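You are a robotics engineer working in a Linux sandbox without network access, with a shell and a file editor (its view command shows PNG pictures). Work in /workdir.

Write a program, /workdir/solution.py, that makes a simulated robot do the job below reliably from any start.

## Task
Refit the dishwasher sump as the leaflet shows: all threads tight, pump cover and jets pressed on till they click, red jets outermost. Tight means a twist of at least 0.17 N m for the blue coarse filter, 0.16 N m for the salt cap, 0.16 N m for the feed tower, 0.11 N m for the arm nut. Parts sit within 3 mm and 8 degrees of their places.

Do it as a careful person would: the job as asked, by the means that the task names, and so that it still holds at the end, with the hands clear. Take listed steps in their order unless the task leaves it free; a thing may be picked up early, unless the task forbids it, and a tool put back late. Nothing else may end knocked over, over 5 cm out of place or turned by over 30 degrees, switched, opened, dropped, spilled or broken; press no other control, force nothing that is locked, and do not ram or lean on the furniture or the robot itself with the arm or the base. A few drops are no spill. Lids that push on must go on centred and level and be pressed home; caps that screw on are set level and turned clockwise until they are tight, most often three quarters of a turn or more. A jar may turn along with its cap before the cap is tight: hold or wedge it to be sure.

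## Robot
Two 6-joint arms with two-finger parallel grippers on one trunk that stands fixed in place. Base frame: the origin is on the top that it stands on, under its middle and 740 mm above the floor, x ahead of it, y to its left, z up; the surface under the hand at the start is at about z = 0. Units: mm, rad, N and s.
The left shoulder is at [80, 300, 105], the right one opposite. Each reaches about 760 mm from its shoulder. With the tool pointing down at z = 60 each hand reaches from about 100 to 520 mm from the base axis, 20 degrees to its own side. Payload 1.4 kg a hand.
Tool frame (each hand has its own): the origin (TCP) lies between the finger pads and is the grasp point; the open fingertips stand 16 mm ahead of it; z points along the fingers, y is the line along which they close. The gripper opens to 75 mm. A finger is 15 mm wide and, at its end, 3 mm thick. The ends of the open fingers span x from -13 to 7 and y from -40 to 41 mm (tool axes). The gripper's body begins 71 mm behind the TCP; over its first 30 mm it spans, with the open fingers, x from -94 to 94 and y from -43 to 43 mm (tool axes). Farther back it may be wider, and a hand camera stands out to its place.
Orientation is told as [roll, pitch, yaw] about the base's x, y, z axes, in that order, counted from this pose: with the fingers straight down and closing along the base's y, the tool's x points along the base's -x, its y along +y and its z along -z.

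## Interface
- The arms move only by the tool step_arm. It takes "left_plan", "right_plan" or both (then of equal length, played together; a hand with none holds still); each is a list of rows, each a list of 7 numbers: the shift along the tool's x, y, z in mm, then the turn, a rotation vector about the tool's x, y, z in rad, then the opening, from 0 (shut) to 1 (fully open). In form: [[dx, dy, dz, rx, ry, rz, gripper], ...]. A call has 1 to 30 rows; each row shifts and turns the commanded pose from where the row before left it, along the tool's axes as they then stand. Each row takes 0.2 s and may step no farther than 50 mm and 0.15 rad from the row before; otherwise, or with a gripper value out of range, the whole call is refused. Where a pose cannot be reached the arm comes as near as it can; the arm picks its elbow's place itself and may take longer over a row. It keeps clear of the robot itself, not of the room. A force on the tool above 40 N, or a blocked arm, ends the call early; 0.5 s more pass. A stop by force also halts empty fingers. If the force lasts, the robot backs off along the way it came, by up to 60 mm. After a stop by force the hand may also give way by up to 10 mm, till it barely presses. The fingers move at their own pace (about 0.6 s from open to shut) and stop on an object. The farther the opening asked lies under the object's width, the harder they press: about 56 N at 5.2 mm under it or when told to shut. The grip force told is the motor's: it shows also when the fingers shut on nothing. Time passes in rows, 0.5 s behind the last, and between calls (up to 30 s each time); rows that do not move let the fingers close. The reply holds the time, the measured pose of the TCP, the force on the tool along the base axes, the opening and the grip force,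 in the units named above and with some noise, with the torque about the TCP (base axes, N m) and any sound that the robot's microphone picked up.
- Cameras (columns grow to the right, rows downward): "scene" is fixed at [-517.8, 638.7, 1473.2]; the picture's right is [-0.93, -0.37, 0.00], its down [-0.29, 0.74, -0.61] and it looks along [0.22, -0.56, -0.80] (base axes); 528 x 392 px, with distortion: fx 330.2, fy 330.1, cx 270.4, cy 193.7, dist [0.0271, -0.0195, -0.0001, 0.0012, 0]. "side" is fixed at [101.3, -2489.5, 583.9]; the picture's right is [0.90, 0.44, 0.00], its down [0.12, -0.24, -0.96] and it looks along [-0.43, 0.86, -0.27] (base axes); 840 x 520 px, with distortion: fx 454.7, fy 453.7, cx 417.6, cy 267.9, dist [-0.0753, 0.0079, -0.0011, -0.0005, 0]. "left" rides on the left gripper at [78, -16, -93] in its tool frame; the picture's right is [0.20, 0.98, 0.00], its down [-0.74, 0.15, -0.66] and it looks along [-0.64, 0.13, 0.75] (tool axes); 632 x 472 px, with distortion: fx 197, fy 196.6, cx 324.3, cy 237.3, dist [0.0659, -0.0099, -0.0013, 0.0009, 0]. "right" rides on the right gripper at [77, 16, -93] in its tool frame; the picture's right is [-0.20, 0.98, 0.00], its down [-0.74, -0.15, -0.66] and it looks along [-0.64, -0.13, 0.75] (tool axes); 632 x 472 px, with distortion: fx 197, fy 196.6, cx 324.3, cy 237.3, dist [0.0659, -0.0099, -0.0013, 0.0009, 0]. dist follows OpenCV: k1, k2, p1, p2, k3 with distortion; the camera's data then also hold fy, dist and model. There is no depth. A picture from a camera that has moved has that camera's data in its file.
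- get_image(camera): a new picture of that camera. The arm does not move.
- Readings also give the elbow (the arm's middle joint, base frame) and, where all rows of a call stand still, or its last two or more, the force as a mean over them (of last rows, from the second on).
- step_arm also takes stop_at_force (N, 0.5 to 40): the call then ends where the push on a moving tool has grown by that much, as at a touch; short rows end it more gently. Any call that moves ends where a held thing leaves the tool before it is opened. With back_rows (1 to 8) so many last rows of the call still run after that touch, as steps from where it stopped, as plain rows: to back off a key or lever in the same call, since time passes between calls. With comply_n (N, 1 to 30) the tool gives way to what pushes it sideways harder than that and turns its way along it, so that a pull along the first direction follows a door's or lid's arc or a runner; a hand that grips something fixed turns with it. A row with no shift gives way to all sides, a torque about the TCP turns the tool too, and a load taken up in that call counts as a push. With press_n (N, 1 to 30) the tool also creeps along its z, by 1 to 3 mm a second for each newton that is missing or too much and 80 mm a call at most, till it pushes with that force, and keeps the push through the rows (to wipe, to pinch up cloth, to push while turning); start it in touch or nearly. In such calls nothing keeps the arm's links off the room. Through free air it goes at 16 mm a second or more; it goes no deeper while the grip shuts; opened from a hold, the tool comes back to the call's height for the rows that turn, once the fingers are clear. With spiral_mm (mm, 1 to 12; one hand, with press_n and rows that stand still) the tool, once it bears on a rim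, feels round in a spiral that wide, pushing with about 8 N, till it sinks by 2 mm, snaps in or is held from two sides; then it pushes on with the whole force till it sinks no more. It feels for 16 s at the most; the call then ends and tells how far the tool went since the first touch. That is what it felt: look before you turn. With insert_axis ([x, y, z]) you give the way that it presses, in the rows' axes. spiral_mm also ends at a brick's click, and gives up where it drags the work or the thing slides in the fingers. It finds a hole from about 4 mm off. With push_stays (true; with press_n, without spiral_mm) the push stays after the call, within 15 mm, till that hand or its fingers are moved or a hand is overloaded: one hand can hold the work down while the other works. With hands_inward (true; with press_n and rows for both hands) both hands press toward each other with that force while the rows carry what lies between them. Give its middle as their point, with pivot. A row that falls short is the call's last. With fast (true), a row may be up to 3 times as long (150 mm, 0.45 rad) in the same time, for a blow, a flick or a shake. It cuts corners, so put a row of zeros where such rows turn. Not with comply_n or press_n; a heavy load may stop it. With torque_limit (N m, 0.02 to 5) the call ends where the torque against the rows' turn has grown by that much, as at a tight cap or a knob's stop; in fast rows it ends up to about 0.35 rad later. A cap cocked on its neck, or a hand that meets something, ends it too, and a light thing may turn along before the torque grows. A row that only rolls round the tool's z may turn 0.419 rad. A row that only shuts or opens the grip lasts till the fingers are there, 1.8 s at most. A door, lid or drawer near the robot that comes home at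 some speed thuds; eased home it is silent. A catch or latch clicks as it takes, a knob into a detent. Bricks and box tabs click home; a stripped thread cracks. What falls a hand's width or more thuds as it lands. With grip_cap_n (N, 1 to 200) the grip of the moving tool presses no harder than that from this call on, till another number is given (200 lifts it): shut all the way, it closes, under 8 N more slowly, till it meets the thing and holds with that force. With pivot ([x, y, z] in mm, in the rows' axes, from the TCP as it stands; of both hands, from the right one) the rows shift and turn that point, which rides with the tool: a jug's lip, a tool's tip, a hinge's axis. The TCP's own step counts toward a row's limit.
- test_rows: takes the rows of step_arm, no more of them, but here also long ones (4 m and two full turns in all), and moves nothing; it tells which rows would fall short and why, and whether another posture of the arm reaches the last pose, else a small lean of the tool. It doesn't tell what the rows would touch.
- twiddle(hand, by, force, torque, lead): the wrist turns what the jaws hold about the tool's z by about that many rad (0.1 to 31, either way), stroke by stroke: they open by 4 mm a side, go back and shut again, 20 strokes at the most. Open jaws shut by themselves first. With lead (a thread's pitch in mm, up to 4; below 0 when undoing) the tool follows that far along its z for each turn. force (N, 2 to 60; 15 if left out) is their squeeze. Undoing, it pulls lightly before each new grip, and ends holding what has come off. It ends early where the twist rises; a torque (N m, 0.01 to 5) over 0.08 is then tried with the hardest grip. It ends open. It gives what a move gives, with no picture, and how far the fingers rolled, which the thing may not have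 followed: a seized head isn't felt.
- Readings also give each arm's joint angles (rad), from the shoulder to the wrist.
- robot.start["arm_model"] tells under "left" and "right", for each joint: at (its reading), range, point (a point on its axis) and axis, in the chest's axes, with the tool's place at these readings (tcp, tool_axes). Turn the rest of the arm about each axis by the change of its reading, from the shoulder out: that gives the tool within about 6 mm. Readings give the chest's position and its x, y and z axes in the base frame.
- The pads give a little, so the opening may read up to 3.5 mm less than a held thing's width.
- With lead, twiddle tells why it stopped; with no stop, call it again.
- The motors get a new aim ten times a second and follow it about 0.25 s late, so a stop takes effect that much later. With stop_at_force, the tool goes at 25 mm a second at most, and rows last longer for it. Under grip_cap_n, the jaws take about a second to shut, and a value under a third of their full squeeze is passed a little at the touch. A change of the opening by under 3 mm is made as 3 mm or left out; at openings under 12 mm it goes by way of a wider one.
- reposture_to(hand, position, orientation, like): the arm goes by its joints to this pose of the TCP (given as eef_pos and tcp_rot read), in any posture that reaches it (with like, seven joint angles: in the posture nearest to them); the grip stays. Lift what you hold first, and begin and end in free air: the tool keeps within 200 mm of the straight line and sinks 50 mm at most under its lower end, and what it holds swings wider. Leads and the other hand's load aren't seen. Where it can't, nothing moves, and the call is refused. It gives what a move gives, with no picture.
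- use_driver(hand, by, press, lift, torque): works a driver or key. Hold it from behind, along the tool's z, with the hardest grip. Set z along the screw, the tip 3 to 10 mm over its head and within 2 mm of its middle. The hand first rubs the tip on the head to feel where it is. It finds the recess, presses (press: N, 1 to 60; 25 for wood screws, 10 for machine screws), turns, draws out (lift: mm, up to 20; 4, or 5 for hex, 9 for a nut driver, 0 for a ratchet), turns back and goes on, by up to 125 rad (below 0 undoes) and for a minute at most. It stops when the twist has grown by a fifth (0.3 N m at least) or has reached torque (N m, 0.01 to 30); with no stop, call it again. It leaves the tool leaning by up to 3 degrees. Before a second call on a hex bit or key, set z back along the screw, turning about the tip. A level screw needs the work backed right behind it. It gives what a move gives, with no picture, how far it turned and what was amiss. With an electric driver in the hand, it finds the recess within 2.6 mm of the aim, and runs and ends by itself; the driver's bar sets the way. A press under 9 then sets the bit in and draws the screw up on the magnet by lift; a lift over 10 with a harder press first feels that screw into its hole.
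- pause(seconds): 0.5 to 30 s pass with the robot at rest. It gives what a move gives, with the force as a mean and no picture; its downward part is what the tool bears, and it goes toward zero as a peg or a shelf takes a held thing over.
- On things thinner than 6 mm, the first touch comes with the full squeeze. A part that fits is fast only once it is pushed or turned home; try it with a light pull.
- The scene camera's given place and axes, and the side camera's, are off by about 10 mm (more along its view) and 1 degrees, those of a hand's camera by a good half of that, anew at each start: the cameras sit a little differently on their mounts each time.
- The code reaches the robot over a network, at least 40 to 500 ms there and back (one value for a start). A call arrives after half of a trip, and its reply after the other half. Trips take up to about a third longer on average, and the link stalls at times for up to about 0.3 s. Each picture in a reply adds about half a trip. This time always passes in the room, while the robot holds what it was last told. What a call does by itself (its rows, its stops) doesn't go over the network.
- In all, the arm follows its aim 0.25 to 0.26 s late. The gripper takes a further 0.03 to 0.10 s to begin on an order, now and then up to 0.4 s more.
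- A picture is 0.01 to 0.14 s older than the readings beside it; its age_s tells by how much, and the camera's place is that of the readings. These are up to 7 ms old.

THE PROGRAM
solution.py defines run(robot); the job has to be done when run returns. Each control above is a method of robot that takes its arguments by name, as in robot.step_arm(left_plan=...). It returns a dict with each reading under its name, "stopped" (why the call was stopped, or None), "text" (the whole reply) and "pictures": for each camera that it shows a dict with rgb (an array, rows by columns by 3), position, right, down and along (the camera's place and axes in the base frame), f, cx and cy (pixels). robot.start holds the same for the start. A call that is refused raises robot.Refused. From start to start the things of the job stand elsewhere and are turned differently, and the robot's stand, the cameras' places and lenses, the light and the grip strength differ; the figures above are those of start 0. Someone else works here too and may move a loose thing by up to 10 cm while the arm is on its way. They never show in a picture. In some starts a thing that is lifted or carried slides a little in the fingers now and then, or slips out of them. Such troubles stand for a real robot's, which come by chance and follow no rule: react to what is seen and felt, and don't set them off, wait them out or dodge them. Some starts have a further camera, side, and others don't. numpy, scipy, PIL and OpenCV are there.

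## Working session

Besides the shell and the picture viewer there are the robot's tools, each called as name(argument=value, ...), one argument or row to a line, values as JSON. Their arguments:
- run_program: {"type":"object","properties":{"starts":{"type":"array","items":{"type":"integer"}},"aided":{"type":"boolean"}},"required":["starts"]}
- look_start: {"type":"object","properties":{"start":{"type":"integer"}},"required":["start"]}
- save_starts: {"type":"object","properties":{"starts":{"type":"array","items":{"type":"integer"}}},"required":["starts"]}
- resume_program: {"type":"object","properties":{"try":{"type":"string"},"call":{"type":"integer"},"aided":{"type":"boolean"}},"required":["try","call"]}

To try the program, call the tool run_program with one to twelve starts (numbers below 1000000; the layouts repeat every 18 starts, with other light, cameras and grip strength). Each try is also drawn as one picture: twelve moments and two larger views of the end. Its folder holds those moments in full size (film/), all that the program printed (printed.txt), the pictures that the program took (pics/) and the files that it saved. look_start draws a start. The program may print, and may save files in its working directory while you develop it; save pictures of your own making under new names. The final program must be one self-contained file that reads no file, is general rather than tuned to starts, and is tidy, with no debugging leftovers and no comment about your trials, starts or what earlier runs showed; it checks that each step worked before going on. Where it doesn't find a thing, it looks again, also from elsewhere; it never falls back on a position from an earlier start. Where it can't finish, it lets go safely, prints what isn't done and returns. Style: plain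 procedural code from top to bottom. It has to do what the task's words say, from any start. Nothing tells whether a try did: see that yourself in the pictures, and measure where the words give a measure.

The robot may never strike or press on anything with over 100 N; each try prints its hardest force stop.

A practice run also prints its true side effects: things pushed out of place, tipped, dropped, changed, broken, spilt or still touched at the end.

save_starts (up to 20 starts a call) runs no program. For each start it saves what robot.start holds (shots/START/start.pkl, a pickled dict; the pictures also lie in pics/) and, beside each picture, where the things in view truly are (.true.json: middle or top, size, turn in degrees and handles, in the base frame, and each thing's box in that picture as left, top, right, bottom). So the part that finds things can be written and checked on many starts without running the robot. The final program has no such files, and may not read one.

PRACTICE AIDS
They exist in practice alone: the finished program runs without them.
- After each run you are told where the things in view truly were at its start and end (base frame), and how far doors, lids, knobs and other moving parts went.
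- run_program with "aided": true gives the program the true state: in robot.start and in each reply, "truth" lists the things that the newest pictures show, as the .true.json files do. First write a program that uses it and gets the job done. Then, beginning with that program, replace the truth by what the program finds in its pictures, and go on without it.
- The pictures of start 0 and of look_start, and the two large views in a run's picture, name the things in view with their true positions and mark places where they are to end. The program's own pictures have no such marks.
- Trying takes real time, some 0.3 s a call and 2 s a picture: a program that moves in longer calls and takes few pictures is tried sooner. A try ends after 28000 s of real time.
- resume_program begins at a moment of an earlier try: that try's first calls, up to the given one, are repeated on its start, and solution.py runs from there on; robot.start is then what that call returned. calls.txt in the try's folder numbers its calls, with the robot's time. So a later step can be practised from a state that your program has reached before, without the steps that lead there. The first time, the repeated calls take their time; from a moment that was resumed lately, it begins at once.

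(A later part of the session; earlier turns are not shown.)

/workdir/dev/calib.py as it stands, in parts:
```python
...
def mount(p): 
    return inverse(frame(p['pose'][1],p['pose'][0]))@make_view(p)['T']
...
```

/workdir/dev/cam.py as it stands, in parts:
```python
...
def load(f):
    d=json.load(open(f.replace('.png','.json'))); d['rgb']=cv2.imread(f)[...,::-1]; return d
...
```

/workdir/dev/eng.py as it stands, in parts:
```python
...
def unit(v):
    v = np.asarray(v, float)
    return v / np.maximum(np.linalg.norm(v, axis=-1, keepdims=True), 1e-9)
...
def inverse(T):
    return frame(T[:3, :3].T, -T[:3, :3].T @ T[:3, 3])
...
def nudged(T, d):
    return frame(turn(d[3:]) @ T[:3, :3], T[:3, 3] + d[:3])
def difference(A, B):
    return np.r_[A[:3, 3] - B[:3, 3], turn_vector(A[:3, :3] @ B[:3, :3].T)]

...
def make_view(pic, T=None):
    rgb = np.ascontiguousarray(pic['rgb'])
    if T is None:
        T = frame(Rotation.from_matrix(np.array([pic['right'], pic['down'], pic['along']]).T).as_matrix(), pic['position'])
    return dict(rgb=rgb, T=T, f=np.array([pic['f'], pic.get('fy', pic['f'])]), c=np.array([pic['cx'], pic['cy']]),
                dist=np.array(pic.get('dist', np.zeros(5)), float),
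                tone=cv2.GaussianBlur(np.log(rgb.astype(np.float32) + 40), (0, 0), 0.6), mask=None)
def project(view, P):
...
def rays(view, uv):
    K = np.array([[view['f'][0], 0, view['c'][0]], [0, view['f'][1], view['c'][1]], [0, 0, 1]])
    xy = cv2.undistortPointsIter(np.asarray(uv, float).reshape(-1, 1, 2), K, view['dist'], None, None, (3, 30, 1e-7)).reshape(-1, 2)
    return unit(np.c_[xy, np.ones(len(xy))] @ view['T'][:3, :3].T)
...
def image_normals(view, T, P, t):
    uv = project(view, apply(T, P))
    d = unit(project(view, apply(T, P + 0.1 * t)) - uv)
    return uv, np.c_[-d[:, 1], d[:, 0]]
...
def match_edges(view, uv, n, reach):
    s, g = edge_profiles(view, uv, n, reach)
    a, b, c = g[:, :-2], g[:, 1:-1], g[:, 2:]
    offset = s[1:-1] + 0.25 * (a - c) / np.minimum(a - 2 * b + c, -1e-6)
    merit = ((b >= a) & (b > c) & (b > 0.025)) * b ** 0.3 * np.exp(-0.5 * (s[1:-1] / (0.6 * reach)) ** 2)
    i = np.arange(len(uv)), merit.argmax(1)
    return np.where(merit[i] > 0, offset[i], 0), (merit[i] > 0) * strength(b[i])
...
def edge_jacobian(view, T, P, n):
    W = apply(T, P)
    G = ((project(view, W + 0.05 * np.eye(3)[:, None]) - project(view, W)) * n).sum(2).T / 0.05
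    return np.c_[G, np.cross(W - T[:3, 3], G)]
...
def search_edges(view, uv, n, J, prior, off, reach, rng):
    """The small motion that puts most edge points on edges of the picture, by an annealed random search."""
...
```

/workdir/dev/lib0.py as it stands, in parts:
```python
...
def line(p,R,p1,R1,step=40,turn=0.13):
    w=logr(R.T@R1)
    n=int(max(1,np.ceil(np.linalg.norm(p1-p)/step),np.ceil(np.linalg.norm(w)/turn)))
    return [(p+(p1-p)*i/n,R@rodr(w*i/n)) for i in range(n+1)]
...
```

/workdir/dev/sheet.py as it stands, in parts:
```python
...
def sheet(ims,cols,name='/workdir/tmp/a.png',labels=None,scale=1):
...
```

```bash
cd /workdir; cat dev/t8.py dev/calib.py dev/ba.py dev/sheet.py dev/t5.py; ls runs/006_start1 runs/006_start1/* | head -40; cat shots/0/pics/000_left.true.json | head -c 2500
```

```text
from ba import *
from calib import *
from scipy.optimize import minimize
D=pickle.load(open('../runs/005_start0/log.pkl','rb')); L=D['pics']
cams,g,items,X=pickle.load(open('cams3.pkl','rb'))
def links(m,q):
    R=np.eye(3); out=[]
    for i in range(6):
        out.append(R); R=R@kin.rodr(m['ax'][i]*(q[i]-m['at'][i]))
    return out
def feats(m,p):
    q=p['qq']; pt,R,P,A=kin.fk(m,q); C=make_view(p)['T']; c=C[:3,3]; Rs=links(m,q)
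    tw=lambda a,o:np.r_[np.cross(a,c-o),a]
    Jq=np.array([tw(A[i],P[i]) for i in range(6)]).T
    F={}
    F['off']=Jq
    F['mountp']=np.vstack([C[:3,:3],np.zeros((3,3))]); F['mountr']=np.array([tw(a,c) for a in C[:3,:3].T]).T
    F['basep']=np.vstack([np.eye(3),np.zeros((3,3))]); F['baser']=np.array([tw(a,P[0]) for a in np.eye(3)]).T
    F['linkp']=np.hstack([np.vstack([r,np.zeros((3,3))]) for r in Rs[1:]])
    F['linkr']=np.array([tw(a,P[i]) for i in range(1,6) for a in Rs[i].T]).T
    F['flex']=(Jq*p['tau'])[:,1:3]; F['flexw']=(Jq*p['tau'])[:,3:5]
    F['play']=Jq*np.tanh(p['tau']/.1)
    F['dir']=Jq*p['dir']
    F['lag']=Jq*p['lag']
    F['scale']=Jq*(q-m['at'])
    F['sin2']=np.hstack([Jq*np.sin(2*q),Jq*np.cos(2*q)])
    return F
data={}
for h in ('left','right'):
    m=D['m'][h]; mv=[x for x in D['moves'] if x['h']==h]; prev=m['at']; rows=[]
    for k,x in zip([k for k in cams if L[k]['hand']==h],mv):
        p=L[k]; prep(m,p); p['dir']=np.tanh((p['qq']-prev)*50); prev=p['qq']; p['lag']=kin.ik(m,*x['cmd'],p['qq'],clip=False)[0]-p['qq']
        if k in (19,20,21,22): continue
        rows.append((feats(m,p),difference(cams[k],make_view(p)['T'])))
    data[h]=rows
names=list(rows[0][0]); s0=dict(off=.04,mountp=3,mountr=.01,basep=4,baser=.01,linkp=1,linkr=.005,flex=.003,flexw=.01,play=.003,dir=.002,lag=.1,scale=.01,sin2=.003)
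W=np.array([1,1,1,200,200,200.])
def nll(x,show=False):
    tot=0
    for h,rows in data.items():
        A=np.vstack([W[:,None]*np.hstack([F[n]*np.exp(s) for n,s in zip(names,x)]) for F,y in rows]); y=np.concatenate([W*y for F,y in rows])
        K=A@A.T+np.diag(np.tile(np.repeat(np.exp(2*x[-2:]),3),len(rows)))
        al=np.linalg.solve(K,y); tot+=.5*y@al+.5*np.linalg.slogdet(K)[1]
        if show:
            th=A.T@al; i=0
            for n,s in zip(names,x):
                k=rows[0][0][n].shape[1]; print(h,n,th[i:i+k]*np.exp(s)*(1 if n[-1]=='p' or n=='lag' else 57.3)); i+=k
            print('rms',(y-A@th).reshape(-1,6).std(0))
    return tot
r=minimize(nll,np.log([s0[n] for n in names]+[.5,.5]),method='L-BFGS-B',bounds=[(-10,3)]*(len(names)+2))
print(dict(zip(names+['np','nr'],np.exp(r.x).round(4).tolist()))); nll(r.x,True)
from eng import *
import kin
from scipy.optimize import least_squares
def mount(p): 
    return inverse(frame(p['pose'][1],p['pose'][0]))@make_view(p)['T']
def torques(m,q):
    p,R,P,A=kin.fk(m,q)
    pts=[(P[1]+P[2])/2,(P[2]+P[3])/2,P[4],p-110*R[:,2]]; ms=[1.5,1.0,.8,.9]; first=[1,2,3,5]
    return np.array([sum(mm*np.cross(c-P[i],[0,0,-9.81])@A[i] for c,mm,f in zip(pts,ms,first) if f>=i) for i in range(6)])/1000
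def predict(m,p,x):
    q=p['qq']; pt,R,P,A=kin.fk(m,q)
    dq=x[:6]+x[12:18]*p['tau']+x[18:24]*np.tanh(p['tau']/.15)
    d=np.r_[np.cross(A,pt-P).T@dq,A.T@dq]
    T=nudged(frame(p['pose'][1],p['pose'][0]),d)
    return T@nudged(p['mount'],x[6:12])
def prep(m,p):
    p['qq']=kin.ik(m,*p['pose'],p['q'],clip=False)[0]; p['tau']=torques(m,p['qq']); p['mount']=mount(p)
def calibrate(m,ps,Ts,sig):
    f=lambda x:np.r_[np.concatenate([difference(predict(m,p,x),T)*[1,1,1,200,200,200] for p,T in zip(ps,Ts)]),x/sig]
    r=least_squares(f,np.zeros(24),x_scale=sig,loss='soft_l1')
    return r.x,r.fun[:-24].reshape(-1,6)
SIG=np.r_[[.04]*6,[4]*3,[.01]*3,[.005]*6,[.005]*6]
from shapes import *; from sheet import *
import scipy.sparse as sp, scipy.sparse.linalg as spl
np.set_printoptions(precision=2,suppress=True,linewidth=200)
def samples(eye,item,sp_):
    shape,T=item; e=apply(inverse(T),eye)
    parts=[solid_edges(s,e,q) for s,q in zip(shape,sp_)]
    P,t,n=[np.vstack(x) for x in zip(*parts)]
    return apply(T,P),t@T[:3,:3].T,apply(T,P+.25*n+.1*unit(e-P))
def same(a,b):
    if not np.array_equal(a[1],b[1]): return False
    return all(np.array_equal(x.get('profile',0),y.get('profile',0)) and np.array_equal(x.get('outline',0),y.get('outline',0)) and np.array_equal(x.get('at',0),y.get('at',0)) and x.get('z')==y.get('z') for x,y in zip(a[0],b[0]))
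def adjust(views,build,g,free,reaches,camsig=(15,.08),maxd=450,verbose=True):
    """free: name->sigma"""
    names=list(free); g0=dict(g); C0=[v['T'].copy() for v in views]
    for reach in reaches:
        items=build(g); pert=[]
        for nme in names:
            q=build({**g,nme:g[nme]+1e-3}); pert.append({k:q[k] for k in range(len(q)) if not same(q[k],items[k])})
        N=len(names)+6*len(views); H=np.zeros((N,N)); b=np.zeros(N); sc=[]
        for vi,v in enumerate(views):
            eye=v['T'][:3,3]; rs=[]
            for k,item in enumerate(items):
                if np.linalg.norm(item[1][:3,3]-eye)>maxd: continue
                sp_=[3*np.linalg.norm(apply(item[1],s.get('at',np.zeros(3)))-eye)/197 for s in item[0]]
                W,t,Q=samples(eye,item,sp_)
                keep=in_sight(v,project(v,W))
                if keep.sum()<6: continue
                for solids,S in items:
                    back=inverse(S)
                    for s in solids:
                        if keep.any(): keep[keep]=~solid_blocks(s,apply(back,Q[keep]),apply(back,eye))
                if keep.sum()<6: continue
                Wk=W[keep]; uv,n=image_normals(v,np.eye(4),Wk,t[keep])
                r,w=match_edges(v,uv,n,reach); rs.append(np.sqrt(w)*np.exp(-.5*(r/.8)**2)); w=w/(1+(r/(.4*reach))**2)
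                Gd=np.stack([((project(v,Wk+.05*e)-uv)*n).sum(1)/.05 for e in np.eye(3)],1)
                cols=[];J=[]
                for j,p in enumerate(pert):
                    if k in p:
                        W2=samples(eye,p[k],sp_)[0]
                        if W2.shape==W.shape: cols.append(j); J.append((((W2-W)[keep]/1e-3).clip(-50,50)*Gd).sum(1))
                J=np.c_[np.array(J).T.reshape(len(r),-1),-Gd,-np.cross(Wk-eye,Gd)]; cols+=list(range(len(names)+6*vi,len(names)+6*vi+6))
                H[np.ix_(cols,cols)]+=(J.T*w)@J; b[cols]+=J.T@(w*r)
            sc.append(np.concatenate(rs).mean() if rs else 0)
        pr=np.r_[[free[x]**-2 for x in names],np.tile(np.repeat(np.array(camsig,float)**-2,3),len(views))]
        d0=np.r_[[g[x]-g0[x] for x in names],np.concatenate([difference(v['T'],c) for v,c in zip(views,C0)])]
        d=np.linalg.solve(H+np.diag(pr),b-pr*d0)
        for j,x in enumerate(names): g[x]+=d[j]
        for vi,v in enumerate(views): v['T']=nudged(v['T'],d[len(names)+6*vi:][:6])
        if verbose: print(reach,np.mean(sc).round(3),flush=True)
    return np.array(sc)
import sys,cv2,numpy as np,pickle
def sheet(ims,cols,name='/workdir/tmp/a.png',labels=None,scale=1):
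    H=max(i.shape[0] for i in ims);W=max(i.shape[1] for i in ims)
    rows=(len(ims)+cols-1)//cols
    o=np.zeros((rows*H,cols*W,3),np.uint8)
    for k,i in enumerate(ims):
        i=np.ascontiguousarray(i).copy()
        if labels: cv2.putText(i,str(labels[k]),(4,16),0,0.55,(255,0,255),2)
        o[k//cols*H:k//cols*H+i.shape[0],k%cols*W:k%cols*W+i.shape[1]]=i
    if scale!=1: o=cv2.resize(o,None,fx=scale,fy=scale,interpolation=cv2.INTER_AREA if scale<1 else cv2.INTER_CUBIC)
    cv2.imwrite(name,o[...,::-1])
from ba import *; from cam import virtual
L=pickle.load(open('../runs/005_start0/log.pkl','rb'))['pics']
cams,g,items,X=pickle.load(open('cams2.pkl','rb'))
def zoom(v,items,P,size,n=320):
    eye=v['T'][:3,3]; d=np.asarray(P,float)-eye; D=np.linalg.norm(d); d/=D
    u=unit(np.cross(d,UP)); w=np.cross(d,u); gg=(np.mgrid[0:n,0:n]-n/2)*size/n
    uv=project(v,P+gg[1][...,None]*u+gg[0][...,None]*w).astype(np.float32)
    im=cv2.remap(v['rgb'],uv[...,0],uv[...,1],cv2.INTER_CUBIC)
    for k,(s,T) in enumerate(items):
        Q=apply(T,visible_edges(v,s,T,[o for j,o in enumerate(items) if j!=k])[0])-eye
        for q in Q: 
            if q@d>10: cv2.circle(im,tuple(((np.array([q@u,q@w])/(q@d)*D*n/size+n/2)*16).astype(int).clip(-99999,99999).tolist()),14,(255,0,255),-1,cv2.LINE_AA,4)
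    return im
if __name__=='__main__':
    T={'sv':[433,245,19],'ff':[470,400,32],'bl':[325,415,37],'tw':[318,303,28],'ring':[253,245,26],'nut':[179,157,10],'str':[317,-173,24],'gj':[324,-235,20],'cov':[283,-309,28],'cap':[392,-378,27],'rj':[529,-340,9],'imp':[161,-72,14],'arm':[246,10,24],'ae':[246,120,24]}
    ims=[]
    for k,t,s in [(17,'sv',120),(20,'ff',70),(22,'bl',80),(25,'bl',80),(23,'tw',115),(25,'tw',115),(25,'ring',50),(27,'nut',50),(41,'str',55),(43,'gj',30),(45,'cov',70),(47,'cap',70),(49,'rj',30),(52,'imp',50),(53,'arm',80),(28,'ae',100),(25,'ae',90),(27,'ae',110)]:
        v=make_view(L[k],cams[k]); ims.append(zoom(v,items,np.array(T[t],float),s))
    sheet(ims,6)
runs/006_start1/calls.txt
runs/006_start1/film.png
runs/006_start1/log.pkl
runs/006_start1/printed.txt
runs/006_start1/solution.py
runs/006_start1/things.pkl

runs/006_start1:
calls.txt
film
film.png
log.pkl
pics
printed.txt
solution.py
things.pkl

runs/006_start1/film:
00_0s.png
01_13s.png
02_24s.png
03_38s.png
04_49s.png
05_61s.png
06_78s.png
07_88s.png
08_99s.png
09_112s.png
10_126s.png
11_134s.png

runs/006_start1/pics:
000_left.json
000_left.png
000_right.json
000_right.png
000_scene.json
000_scene.png
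000_side.json
000_side.png
{"time_s": 0.0, "things": [{"name": "pump impeller", "centre": [161.0, -72.0, 14.0], "size": [34.0, 34.0, 27.0], "yaw": -9.0, "tilt": 0, "foot_top_z": [0.0, 27.0]}, {"name": "flat sieve", "centre": [433.0, 245.0, 19.0], "size": [104.0, 104.0, 16.0], "yaw": -90.0, "tilt": 0, "foot_top_z": [11.0, 27.0], "box": [227, 125, 326, 218]}, {"name": "fine filter", "centre": [470.0, 400.0, 32.0], "size": [46.0, 46.0, 42.0], "yaw": 94.0, "tilt": 0, "foot_top_z": [11.0, 53.0], "box": [374, 218, 421, 256]}, {"name": "salt strainer", "centre": [317.0, -173.0, 24.0], "size": [36.0, 36.0, 25.0], "yaw": 37.0, "tilt": 0, "foot_top_z": [11.0, 36.0]}, {"name": "spray arm", "centre": [246.0, 10.0, 24.0], "size": [296.0, 46.0, 25.0], "yaw": -90.0, "tilt": 0, "foot_top_z": [11.0, 36.0]}, {"name": "pump cover", "centre": [283.0, -309.0, 28.0], "size": [51.0, 51.0, 33.0], "yaw": 149.0, "tilt": 0, "foot_top_z": [11.0, 44.0]}, {"name": "blue coarse filter", "centre": [325.0, 415.0, 37.0], "size": [50.0, 50.0, 52.0], "yaw": -168.0, "tilt": 0, "foot_top_z": [11.0, 63.0], "box": [466, 70, 601, 167]}, {"name": "salt cap", "centre": [392.0, -378.0, 27.0], "size": [52.0, 52.0, 31.0], "yaw": -151.0, "tilt": 0, "foot_top_z": [11.0, 42.0]}, {"name": "feed tower", "centre": [318.0, 303.0, 28.0], "size": [36.0, 36.0, 104.0], "yaw": 155.0, "tilt": 91, "foot_top_z": [9.0, 47.0], "box": [307, -4, 435, 144]}, {"name": "arm nut", "centre": [179.0, 157.0, 10.0], "size": [30.0, 30.0, 20.0], "yaw": 12.0, "tilt": 0, "foot_top_z": [0.0, 20.0]}, {"name": "red jet", "centre": [482.0, -201.0, 20.0], "size": [16.0, 16.0, 18.0], "yaw": -147.0, "tilt": 0, "foot_top_z": [11.0, 29.0]}, {"name": "green jet", "centre": [449.0, -273.0, 20.0], "size": [16.0, 16.0, 18.0], "yaw": 165.0, "tilt": 0, "foot_top_z":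 [11.0, 29.0]}, {"name": "green jet", "centre": [324.0, -235.0, 20.0], "size": [16.0, 16.0, 18.0], "yaw": -23.0, "tilt": 0, "foot_top_z": [11.0, 29.0]}, {"name": "red jet", "centre": [529.0, -340.0, 9.0], "size": [16.0, 16.0, 18.0], "yaw": -134.0, "tilt": 180, "foot_top_z": [0.0, 18.0]}, {"name": "dishwasher sump", "centre": [400.0, 10.0, 32.0], "size": [284.0, 188.0, 42.0], "yaw": -90.0, "tilt": 0, "foot_top_z": [11.0, 53.0], "box": [-6, -10, 191, 210]}, {"name": "red tea towel", "centre": [366.0, -581.0, 25.0], "corners": [[237.0, -544.0, 23.0], [251.0, -660.0, 3.0], [510.0, -597.0, 1.0], [478.0, -521.0, 2.0]], "top_z": 79.0, "own_corners": [[510.0, -597.0, 1.0], [363.0, -517.0, 3.0], [269.0, -660.0, 1.0], [38
```

View /workdir/start0/pics/000_scene.png

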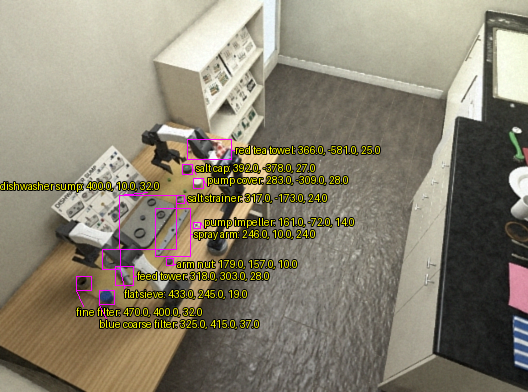

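```bash
cd /workdir/dev; cat > v1.py <<'E'
from sheet import *
s=sys.argv[1]; tag=sys.argv[2]
L=pickle.load(open(f'../runs/006_start{s}/log.pkl','rb'))['pics']
ps=[(i,p) for i,p in enumerate(L) if p['tag']==tag or (tag=='parts' and p['tag'] not in('survey','fingers'))]
sheet([p['rgb'] for i,p in ps],3 if tag=='survey' else 4,labels=[f"{i} {p['hand']} {p['tag']}" for i,p in ps],scale=float(sys.argv[3]) if len(sys.argv)>3 else 1)
E
python3 v1.py 14 survey 0.9
```

```text
(no output)
```

View /workdir/tmp/a.png

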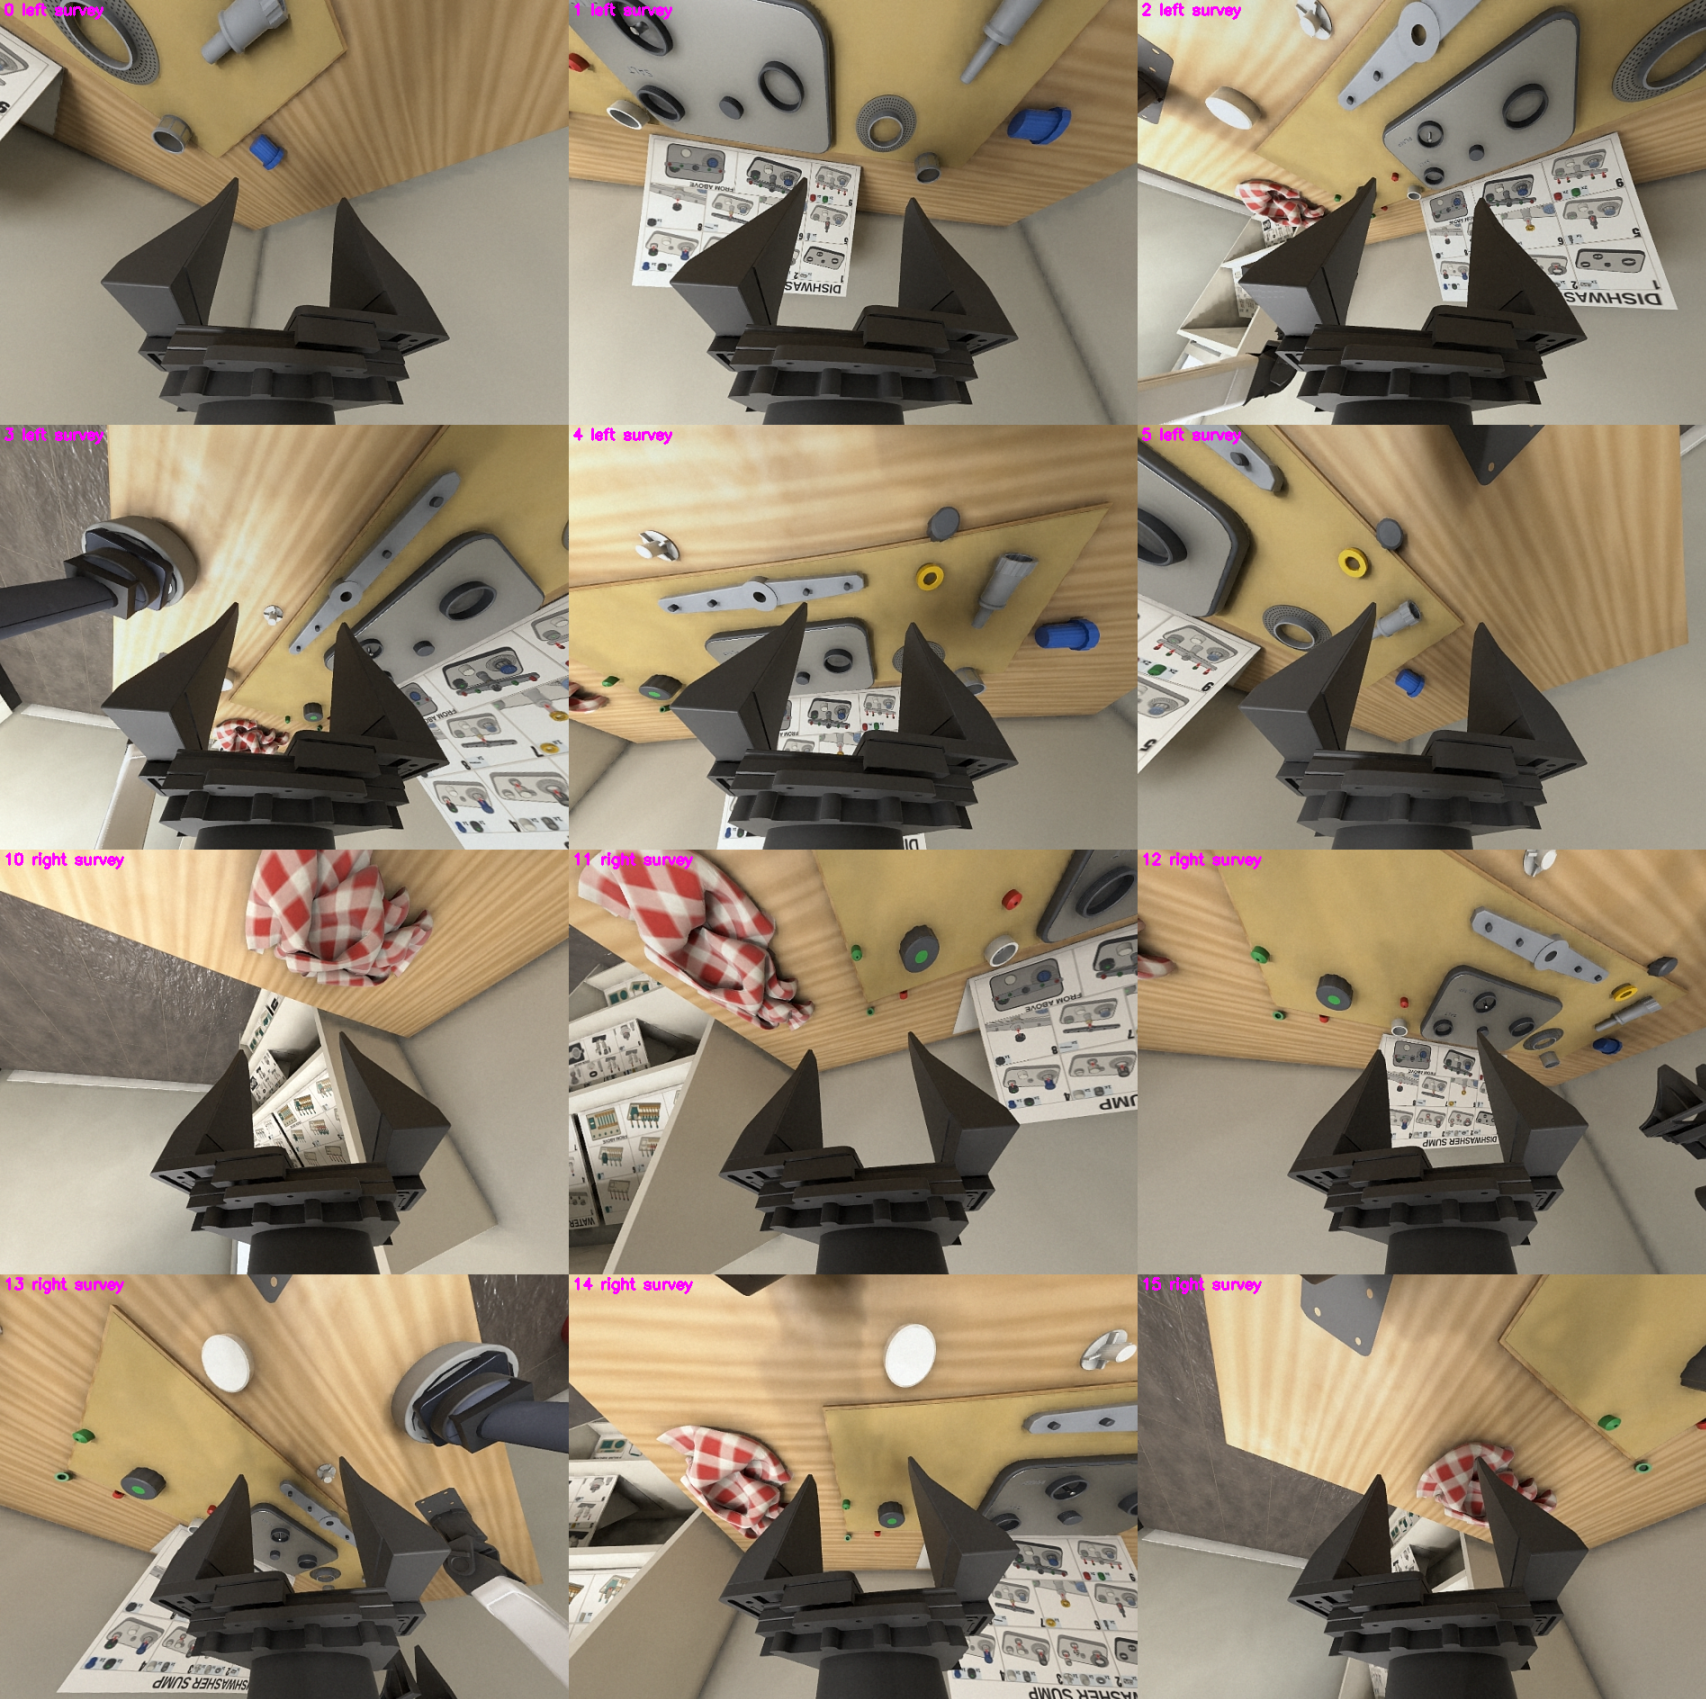

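```bash
cd /workdir/dev; cat > v2.py <<'E'
from calib import *; from sheet import *
np.set_printoptions(precision=2,suppress=True,linewidth=200)
for s in [1,2,4,5,6,7,11,12,13,14,16,17]:
    L=pickle.load(open(f'../runs/006_start{s}/log.pkl','rb'))['pics']
    o=[]
    for h in ('left','right'):
        ps=[p for p in L if p['tag']=='fingers' and p['hand']==h]
        M=mount(ps[0]); o+=[M[:3,3],M[:3,2],round(ps[0]['f'],1),[p['width'] for p in ps]]
    print(s,*o)
L=pickle.load(open(f'../runs/006_start14/log.pkl','rb'))['pics']
ps=[p for p in L if p['tag']=='fingers' and p['hand']=='right']
ims=[]
for p in (ps[0],ps[3]):
    im=(255*(p['rgb']/255.)**.55).astype(np.uint8)[180:440,130:530]
    im=cv2.resize(im,None,fx=3,fy=3,interpolation=cv2.INTER_CUBIC)
    for x in range(140,530,20): cv2.putText(im,str(x),((x-130)*3-10,12),0,.4,(255,0,0)); cv2.line(im,((x-130)*3+1,14),((x-130)*3+1,22),(255,0,0))
    for y in range(200,440,20): cv2.putText(im,str(y),(0,(y-180)*3+5),0,.4,(255,0,0)); cv2.line(im,(26,(y-180)*3+1),(34,(y-180)*3+1),(255,0,0))
    ims.append(im)
sheet(ims,1)
E
python3 v2.py
```

```text
1 [ 76.75 -16.08 -93.48] [-0.64  0.13  0.75] 197.0 [75.0, 44.9, 23.0, 0.0] [ 78.34  17.2  -92.93] [-0.64 -0.13  0.75] 197.0 [75.0, 44.9, 23.0, 0.0]
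2 [ 77.36 -16.58 -94.22] [-0.65  0.13  0.75] 197.0 [75.0, 45.0, 22.9, 0.0] [ 78.35  16.04 -93.7 ] [-0.64 -0.13  0.75] 197.0 [75.0, 45.0, 22.9, 0.0]
4 [ 76.39 -16.01 -94.46] [-0.65  0.13  0.75] 197.0 [75.1, 44.9, 23.1, 0.0] [ 76.86  16.94 -90.77] [-0.64 -0.13  0.75] 197.0 [75.1, 44.9, 23.1, 0.0]
5 [ 76.67 -15.97 -94.15] [-0.64  0.13  0.75] 197.0 [75.0, 45.1, 23.1, 0.0] [ 78.54  15.97 -93.87] [-0.64 -0.13  0.75] 197.0 [75.0, 45.1, 23.1, 0.0]
6 [ 77.25 -16.48 -93.78] [-0.64  0.14  0.75] 197.0 [74.9, 45.0, 23.0, 0.0] [ 78.4   15.41 -93.34] [-0.64 -0.13  0.75] 197.0 [74.9, 45.0, 23.0, 0.0]
7 [ 76.9  -15.14 -93.3 ] [-0.65  0.13  0.75] 197.0 [75.1, 45.1, 22.9, 0.0] [ 78.44  17.44 -93.04] [-0.65 -0.13  0.75] 197.0 [75.1, 45.1, 22.9, 0.0]
11 [ 77.05 -16.47 -93.07] [-0.64  0.13  0.75] 197.0 [75.0, 45.1, 23.1, 0.0] [ 77.6   16.22 -92.08] [-0.64 -0.13  0.75] 197.0 [75.0, 45.1, 23.1, 0.0]
12 [ 77.   -16.91 -93.34] [-0.64  0.13  0.75] 197.0 [74.9, 45.0, 22.9, 0.0] [ 77.88  15.9  -92.13] [-0.64 -0.13  0.75] 197.0 [74.9, 45.0, 22.9, 0.0]
13 [ 77.2  -16.19 -93.73] [-0.64  0.13  0.75] 197.0 [74.9, 45.1, 23.1, 0.0] [ 78.46  16.   -93.74] [-0.64 -0.13  0.75] 197.0 [74.9, 45.1, 23.1, 0.0]
14 [ 77.39 -15.29 -93.72] [-0.64  0.13  0.75] 197.0 [74.9, 45.1, 23.0, 0.0] [ 78.74  16.92 -93.56] [-0.64 -0.13  0.75] 197.0 [74.9, 45.1, 23.0, 0.0]
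16 [ 76.76 -15.97 -93.38] [-0.64  0.13  0.75] 197.0 [75.0, 45.0, 22.9, 0.0] [ 77.88  16.44 -92.57] [-0.64 -0.13  0.75] 197.0 [75.0, 45.0, 22.9, 0.0]
17 [ 77.16 -16.26 -93.26] [-0.64  0.13  0.75] 197.0 [75.0, 45.0, 23.0, 0.0] [ 77.59  15.67 -92.23] [-0.64 -0.13  0.75] 197.0 [75.0, 45.0, 23.0, 0.0]
```

View /workdir/tmp/a.png

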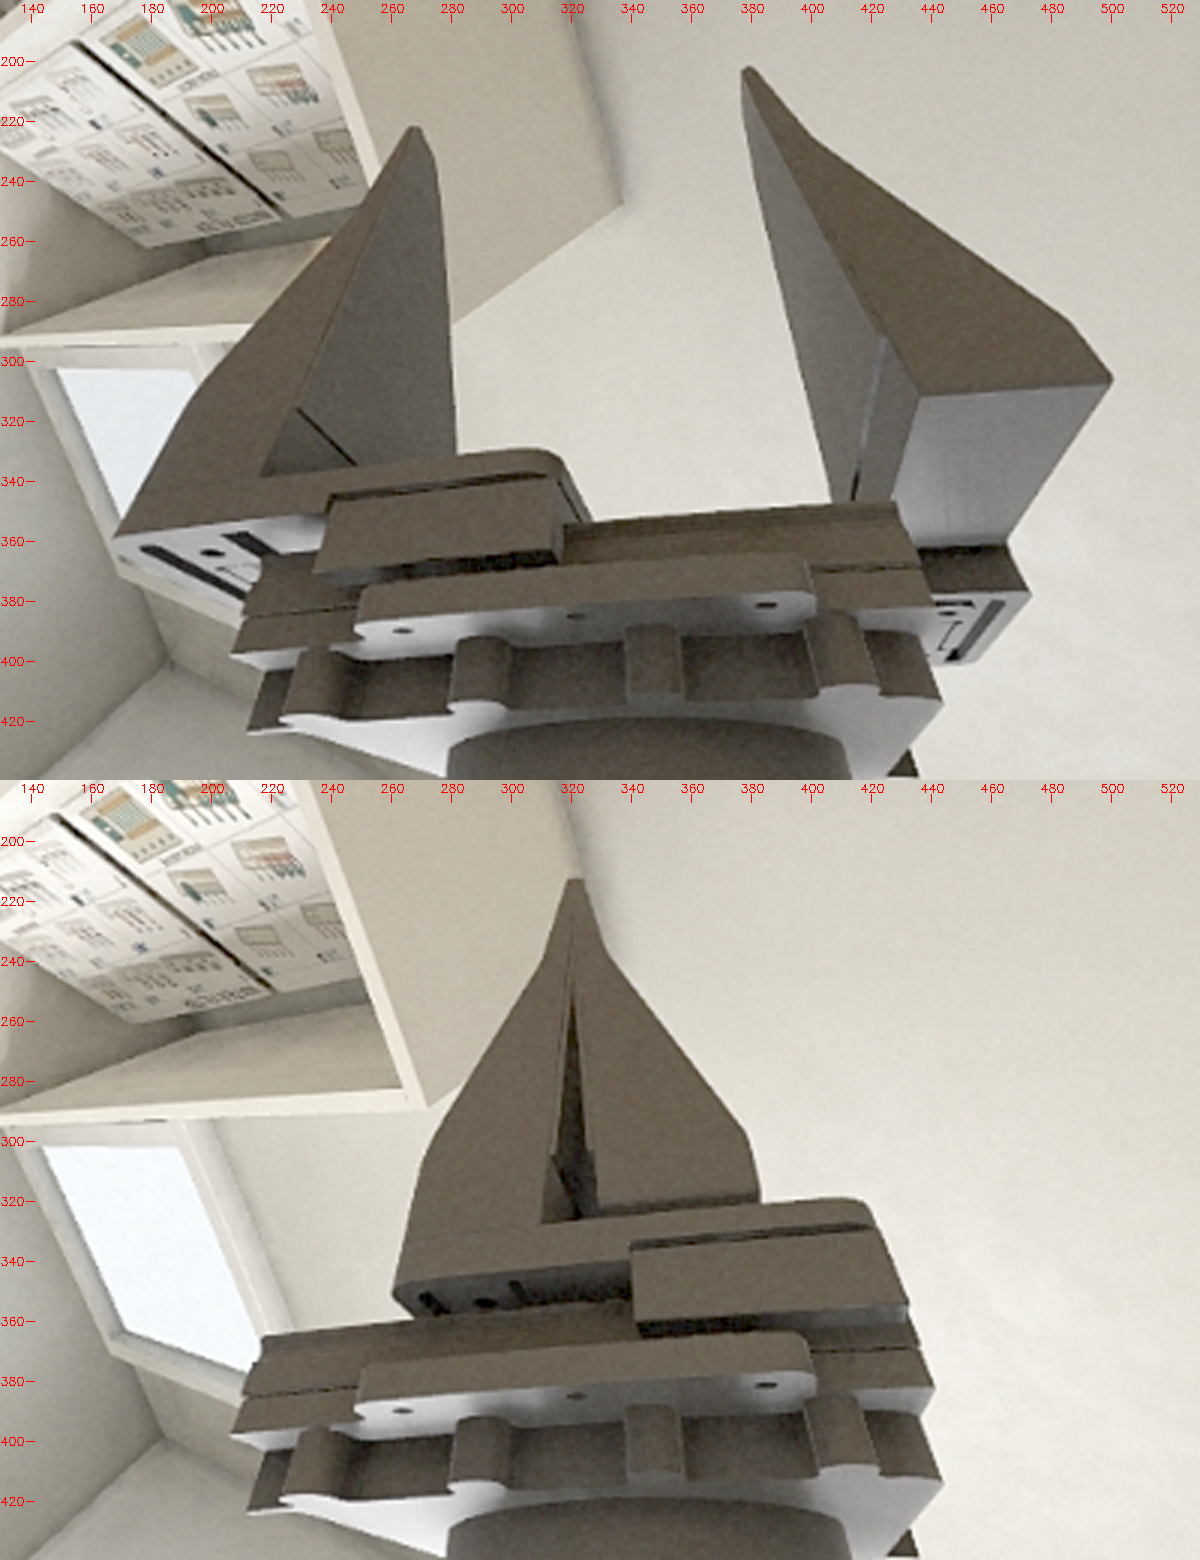

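```bash
cd /workdir/dev; cat > f1.py <<'E'
from calib import *; from sheet import *
import glob
np.set_printoptions(precision=2,suppress=True,linewidth=200)
L=pickle.load(open(f'../runs/006_start14/log.pkl','rb'))['pics']
ps=[p for p in L if p['tag']=='fingers' and p['hand']=='right']
M=mount(ps[0])
# name: [(side, half width, u, v)]
C={'A0':[(1,37.5,381,203),(-1,37.5,265,223),(1,0,324,213),(-1,0,318,214)],
'A1':[(1,37.5,400,225),(-1,37.5,251,245),(1,0,332,238),(-1,0,311,240)],
'A2':[(1,37.5,485,286),(-1,37.5,191,315),(1,0,378,296),(-1,0,272,302)],
'B0':[(1,37.5,377,203),(-1,37.5,269,222),(1,0,321,212)],
'B1':[(1,37.5,424,291),(-1,37.5,229,315),(1,0,326,303),(-1,0,314,304)],
'B2':[(1,37.5,436,311),(1,0,329,322)],
'A3':[(1,37.5,500,306),(1,0,383,318)],
'C0':[(1,37.5,377,215),(-1,37.5,274,233)],
}
names=list(C)
def res(x):
    v=make_view(ps[0],nudged(M,x[:6])); V=x[6:].reshape(-1,3); r=[]
    for n,p in zip(names,V):
        for s,w,a,b in C[n]: r+=list(project(v,[p[0],s*(p[1]+w),p[2]])-[a,b])
    return np.r_[r,x[:6]/[4,4,4,.01,.01,.01]]
r=least_squares(res,np.r_[np.zeros(6),np.tile([10,5,-10.],len(names))])
print(r.x[:6],r.fun.std())
for n,p in zip(names,r.x[6:].reshape(-1,3)): print(n,p)
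v=make_view(ps[0],nudged(M,r.x[:6])); e=v['T'][:3,3]
for uv,y in [((407,346),41.5),((281,330),-41.5)]:
    d=rays(v,[uv])[0]; print(e+d*(y-e[1])/d[1])
pickle.dump((dict(zip(names,r.x[6:].reshape(-1,3))),r.x[:6]),open('fing0.pkl','wb'))
E
python3 f1.py
```

```text
[-0.   -0.82  0.   -0.   -0.   -0.  ] 1.23174126360823
A0 [ 7.61  1.4  13.56]
A1 [ 6.    5.84 -8.36]
A2 [  4.93  23.43 -47.77]
B0 [ 7.06 -1.06 15.39]
B1 [  7.58   2.34 -50.69]
B2 [  7.09   3.25 -58.12]
A3 [  5.64  23.13 -57.46]
C0 [ 1.63 -3.11  9.45]
[-73.6   41.5  -39.66]
[-52.75 -41.5  -31.34]
```

```bash
cd /workdir/dev; cat > f2.py <<'E'
from calib import *; from sheet import *
np.set_printoptions(precision=2,suppress=True,linewidth=200)
g=dict(x=6.8,a0y=2.3,a0z=15.5,a1y=5.8,a1z=-8.4,a2y=23.4,a2z=-47.8,a3y=23.4,a3z=-57.5,b0y=0,b1y=0,b1z=-10,b2y=2.3,b2z=-50,b3y=3.2,c0x=1,c0y=0,c1x=-12,c1y=0,c2x=-52,c2y=2)
def segs(g,w):
    class O: pass
    o=O(); o.__dict__.update(g); x=o.x; out=[]
    for s in (1,-1):
        f=lambda *p:np.array([p[0],s*(p[1]+w/2),p[2]])
        A=[f(x,o.a0y,o.a0z),f(x,o.a1y,o.a1z),f(x,o.a2y,o.a2z),f(x,o.a3y,o.a3z)]
        B=[f(x,o.b0y,o.a0z),f(x,o.b1y,o.b1z),f(x,o.b2y,o.b2z),f(x,o.b3y,o.a3z)]
        C=[f(o.c0x,o.c0y,o.a0z),f(o.c1x,o.c1y,-5),f(o.c2x,o.c2y,-35)]
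        out+=[(A[0],A[1],10),(A[1],A[2],20),(A[2],A[3],6 if s>0 or w<30 else 6)]
        if w>10: out+=[(A[0],B[0],2),(B[1],B[2],12)]
        if w>60 or (w>10 and s<0): out+=[(C[0],C[1],8),(C[1],C[2],12)]
        if w>40 and s>0: out+=[(A[3],B[3],12)]
    return out
def pts(g,w,sg):
    P=[];T=[]
    for a,b,n in segs(g,w):
        t=(np.arange(n)[:,None]+.7)/(n+.4); P.append(a+t*(b-a)); T.append(np.tile(unit(b-a),(n,1)))
    return np.vstack(P)*[1,sg,1],np.vstack(T)*[1,sg,1]
if __name__=='__main__':
    cams=[]
    for s in [1,2,4,5,6,7,11,12,13,14,16,17]:
        L=pickle.load(open(f'../runs/006_start{s}/log.pkl','rb'))['pics']
        for h in ('left','right'):
            ps=[p for p in L if p['tag']=='fingers' and p['hand']==h]; M=mount(ps[0])
            cams.append(dict(M=M,T=M.copy(),sg=1 if h=='right' else -1,vs=[(make_view(p,M),p['width']) for p in ps],s=s))
    rng=np.random.default_rng(0); names=list(g); g0=dict(g)
    prior=np.diag(np.array([4,4,4,.012,.012,.012])**-2)
    for c in cams:
        v,w=c['vs'][0]; P,t=pts(g,w,c['sg']); G=np.eye(4)
        for reach in (16,10,5,3):
            uv,n=image_normals(v,G,P,t); J=edge_jacobian(v,G,P,n)
            G=nudged(G,search_edges(v,uv,n,J,prior,difference(G,np.eye(4)),reach,rng))
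        c['T']=inverse(G)@c['M']
    for reach in (4,4,3,3,2,2,2,1.5,1.5,1.5):
        N=len(names)+6*len(cams); H=np.zeros((N,N)); b=np.zeros(N); sc=[]
        for ci,c in enumerate(cams):
            rs=[]
            for v,w in c['vs']:
                v['T']=c['T']; P,t=pts(g,w,c['sg']); uv,n=image_normals(v,np.eye(4),P,t)
                r,wt=match_edges(v,uv,n,reach); rs.append(np.sqrt(wt)*np.exp(-.5*(r/.8)**2)); wt=wt/(1+(r/(.4*reach))**2)
                Gd=edge_jacobian(v,np.eye(4),P,n)[:,:3]
                J=np.array([((pts({**g,k:g[k]+1e-3},w,c['sg'])[0]-P)/1e-3*Gd).sum(1) for k in names]).T
                J=np.c_[J,-Gd,-np.cross(P-c['T'][:3,3],Gd)]; cols=list(range(len(names)))+list(range(len(names)+6*ci,len(names)+6*ci+6))
                H[np.ix_(cols,cols)]+=(J.T*wt)@J; b[cols]+=J.T@(wt*r)
            sc.append(np.concatenate(rs).mean())
        pr=np.r_[[3.**-2]*len(names),np.tile(np.diag(prior),len(cams))]
        d0=np.r_[[g[x]-g0[x] for x in names],np.concatenate([difference(c['T'],c['M']) for c in cams])]
        d=np.linalg.solve(H+np.diag(pr),b-pr*d0)
        for j,x in enumerate(names): g[x]+=d[j]
        for ci,c in enumerate(cams): c['T']=nudged(c['T'],d[len(names)+6*ci:][:6])
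        print(reach,np.mean(sc).round(3))
    print({k:round(float(v),2) for k,v in g.items()})
    for c,s in zip(cams,sc): print(c['s'],c['sg'],round(s,2),difference(c['T'],c['M'])*[1,1,1,57.3,57.3,57.3],c['T'][:3,3])
    pickle.dump((g,{(c['s'],c['sg']):c['T'] for c in cams}),open('fing1.pkl','wb'))
    ims=[]
    for c,k in ((cams[0],0),(cams[5],1),(cams[8],2),(cams[19],0)):
        v,w=c['vs'][k]; im=cv2.resize((255*(v['rgb']/255.)**.6).astype(np.uint8),None,fx=2,fy=2,interpolation=cv2.INTER_CUBIC)
        for a,b in (project(v,pts(g,w,c['sg'])[0])+.5)*2-.5: cv2.circle(im,(int(a*16),int(b*16)),14,(255,0,255),-1,cv2.LINE_AA,4)
        ims.append(im[360:760,220:1060])
    sheet(ims,2)
E
python3 f2.py
```

```text
4 0.445
4 0.561
3 0.62
3 0.64
2 0.649
2 0.656
2 0.659
1.5 0.66
1.5 0.662
1.5 0.665
{'x': 8.23, 'a0y': 1.99, 'a0z': 11.93, 'a1y': 6.72, 'a1z': -14.06, 'a2y': 22.9, 'a2z': -52.45, 'a3y': 23.05, 'a3z': -62.75, 'b0y': -0.0, 'b1y': 0.23, 'b1z': -9.99, 'b2y': 2.37, 'b2z': -50.0, 'b3y': 3.2, 'c0x': -6.04, 'c0y': -0.04, 'c1x': -21.06, 'c1y': 0.37, 'c2x': -48.86, 'c2y': 2.51}
1 -1 0.66 [ 2.45 10.37  0.99 -0.12 -0.82  0.29] [ 79.2   -5.71 -92.49]
1 1 0.66 [-5.86  0.69  2.65 -0.67 -0.57 -0.66] [ 72.48  17.89 -90.28]
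2 -1 0.58 [-10.76   1.99   9.27  -0.08   0.27   1.53] [ 66.6  -14.59 -84.95]
2 1 0.65 [-3.24 -1.9   1.66 -0.61 -1.2  -0.8 ] [ 75.1   14.14 -92.05]
4 -1 0.65 [-0.92  0.33 13.7   0.53  0.55  1.07] [ 75.46 -15.68 -80.77]
4 1 0.73 [ 11.    -1.2  -12.2   -0.06  -0.1   -0.5 ] [  87.86   15.74 -102.97]
5 -1 0.69 [-1.56 -0.08  2.8   0.35 -0.74  0.89] [ 75.12 -16.05 -91.34]
5 1 0.71 [ 4.19  3.   -0.86 -0.   -0.63 -0.55] [ 82.73  18.96 -94.73]
6 -1 0.67 [-1.54  6.17  6.29  1.19  0.12  0.45] [ 75.71 -10.31 -87.49]
6 1 0.69 [ 3.15 -1.11  5.35  0.07 -0.65 -0.93] [ 81.55  14.3  -87.99]
7 -1 0.26 [ 5.04 -3.44 -3.98 -0.01  0.36 -2.3 ] [ 81.94 -18.59 -97.28]
7 1 0.69 [ 4.27 -5.06 -2.68 -0.49 -0.28 -0.26] [ 82.71  12.38 -95.72]
11 -1 0.72 [ 2.98  7.36 -8.15 -0.09 -0.82 -0.16] [  80.03   -9.11 -101.22]
11 1 0.72 [ 6.37  2.17 -2.3  -0.71 -0.74 -1.11] [ 83.97  18.38 -94.38]
12 -1 0.72 [ 5.68  2.72 -5.81 -0.42  0.06 -0.21] [ 82.68 -14.18 -99.15]
12 1 0.67 [-7.35 -1.06  1.21 -0.57  0.36 -0.89] [ 70.53  14.84 -90.92]
13 -1 0.73 [ 2.6   0.3  -6.98  0.6  -0.33  0.71] [  79.81  -15.89 -100.71]
13 1 0.71 [ 0.54 -1.45 -3.03 -0.19 -0.28  0.39] [ 79.    14.55 -96.77]
14 -1 0.68 [-2.17  2.52  0.41  0.67 -0.31  0.07] [ 75.23 -12.78 -93.31]
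14 1 0.71 [ 2.67 -1.27 -4.49 -0.69 -0.37 -0.33] [ 81.41  15.65 -98.05]
16 -1 0.66 [-5.15  0.53  3.65  0.53 -0.22  0.85] [ 71.61 -15.44 -89.73]
16 1 0.68 [ 7.58 -4.08 -0.13 -0.16 -0.6  -0.66] [ 85.47  12.36 -92.7 ]
17 -1 0.67 [ 3.27  6.19  2.8  -0.51 -0.57  0.6 ] [ 80.43 -10.07 -90.46]
17 1 0.64 [-2.75 -2.96  8.91 -0.51 -0.52 -0.01] [ 74.83  12.71 -83.32]
```

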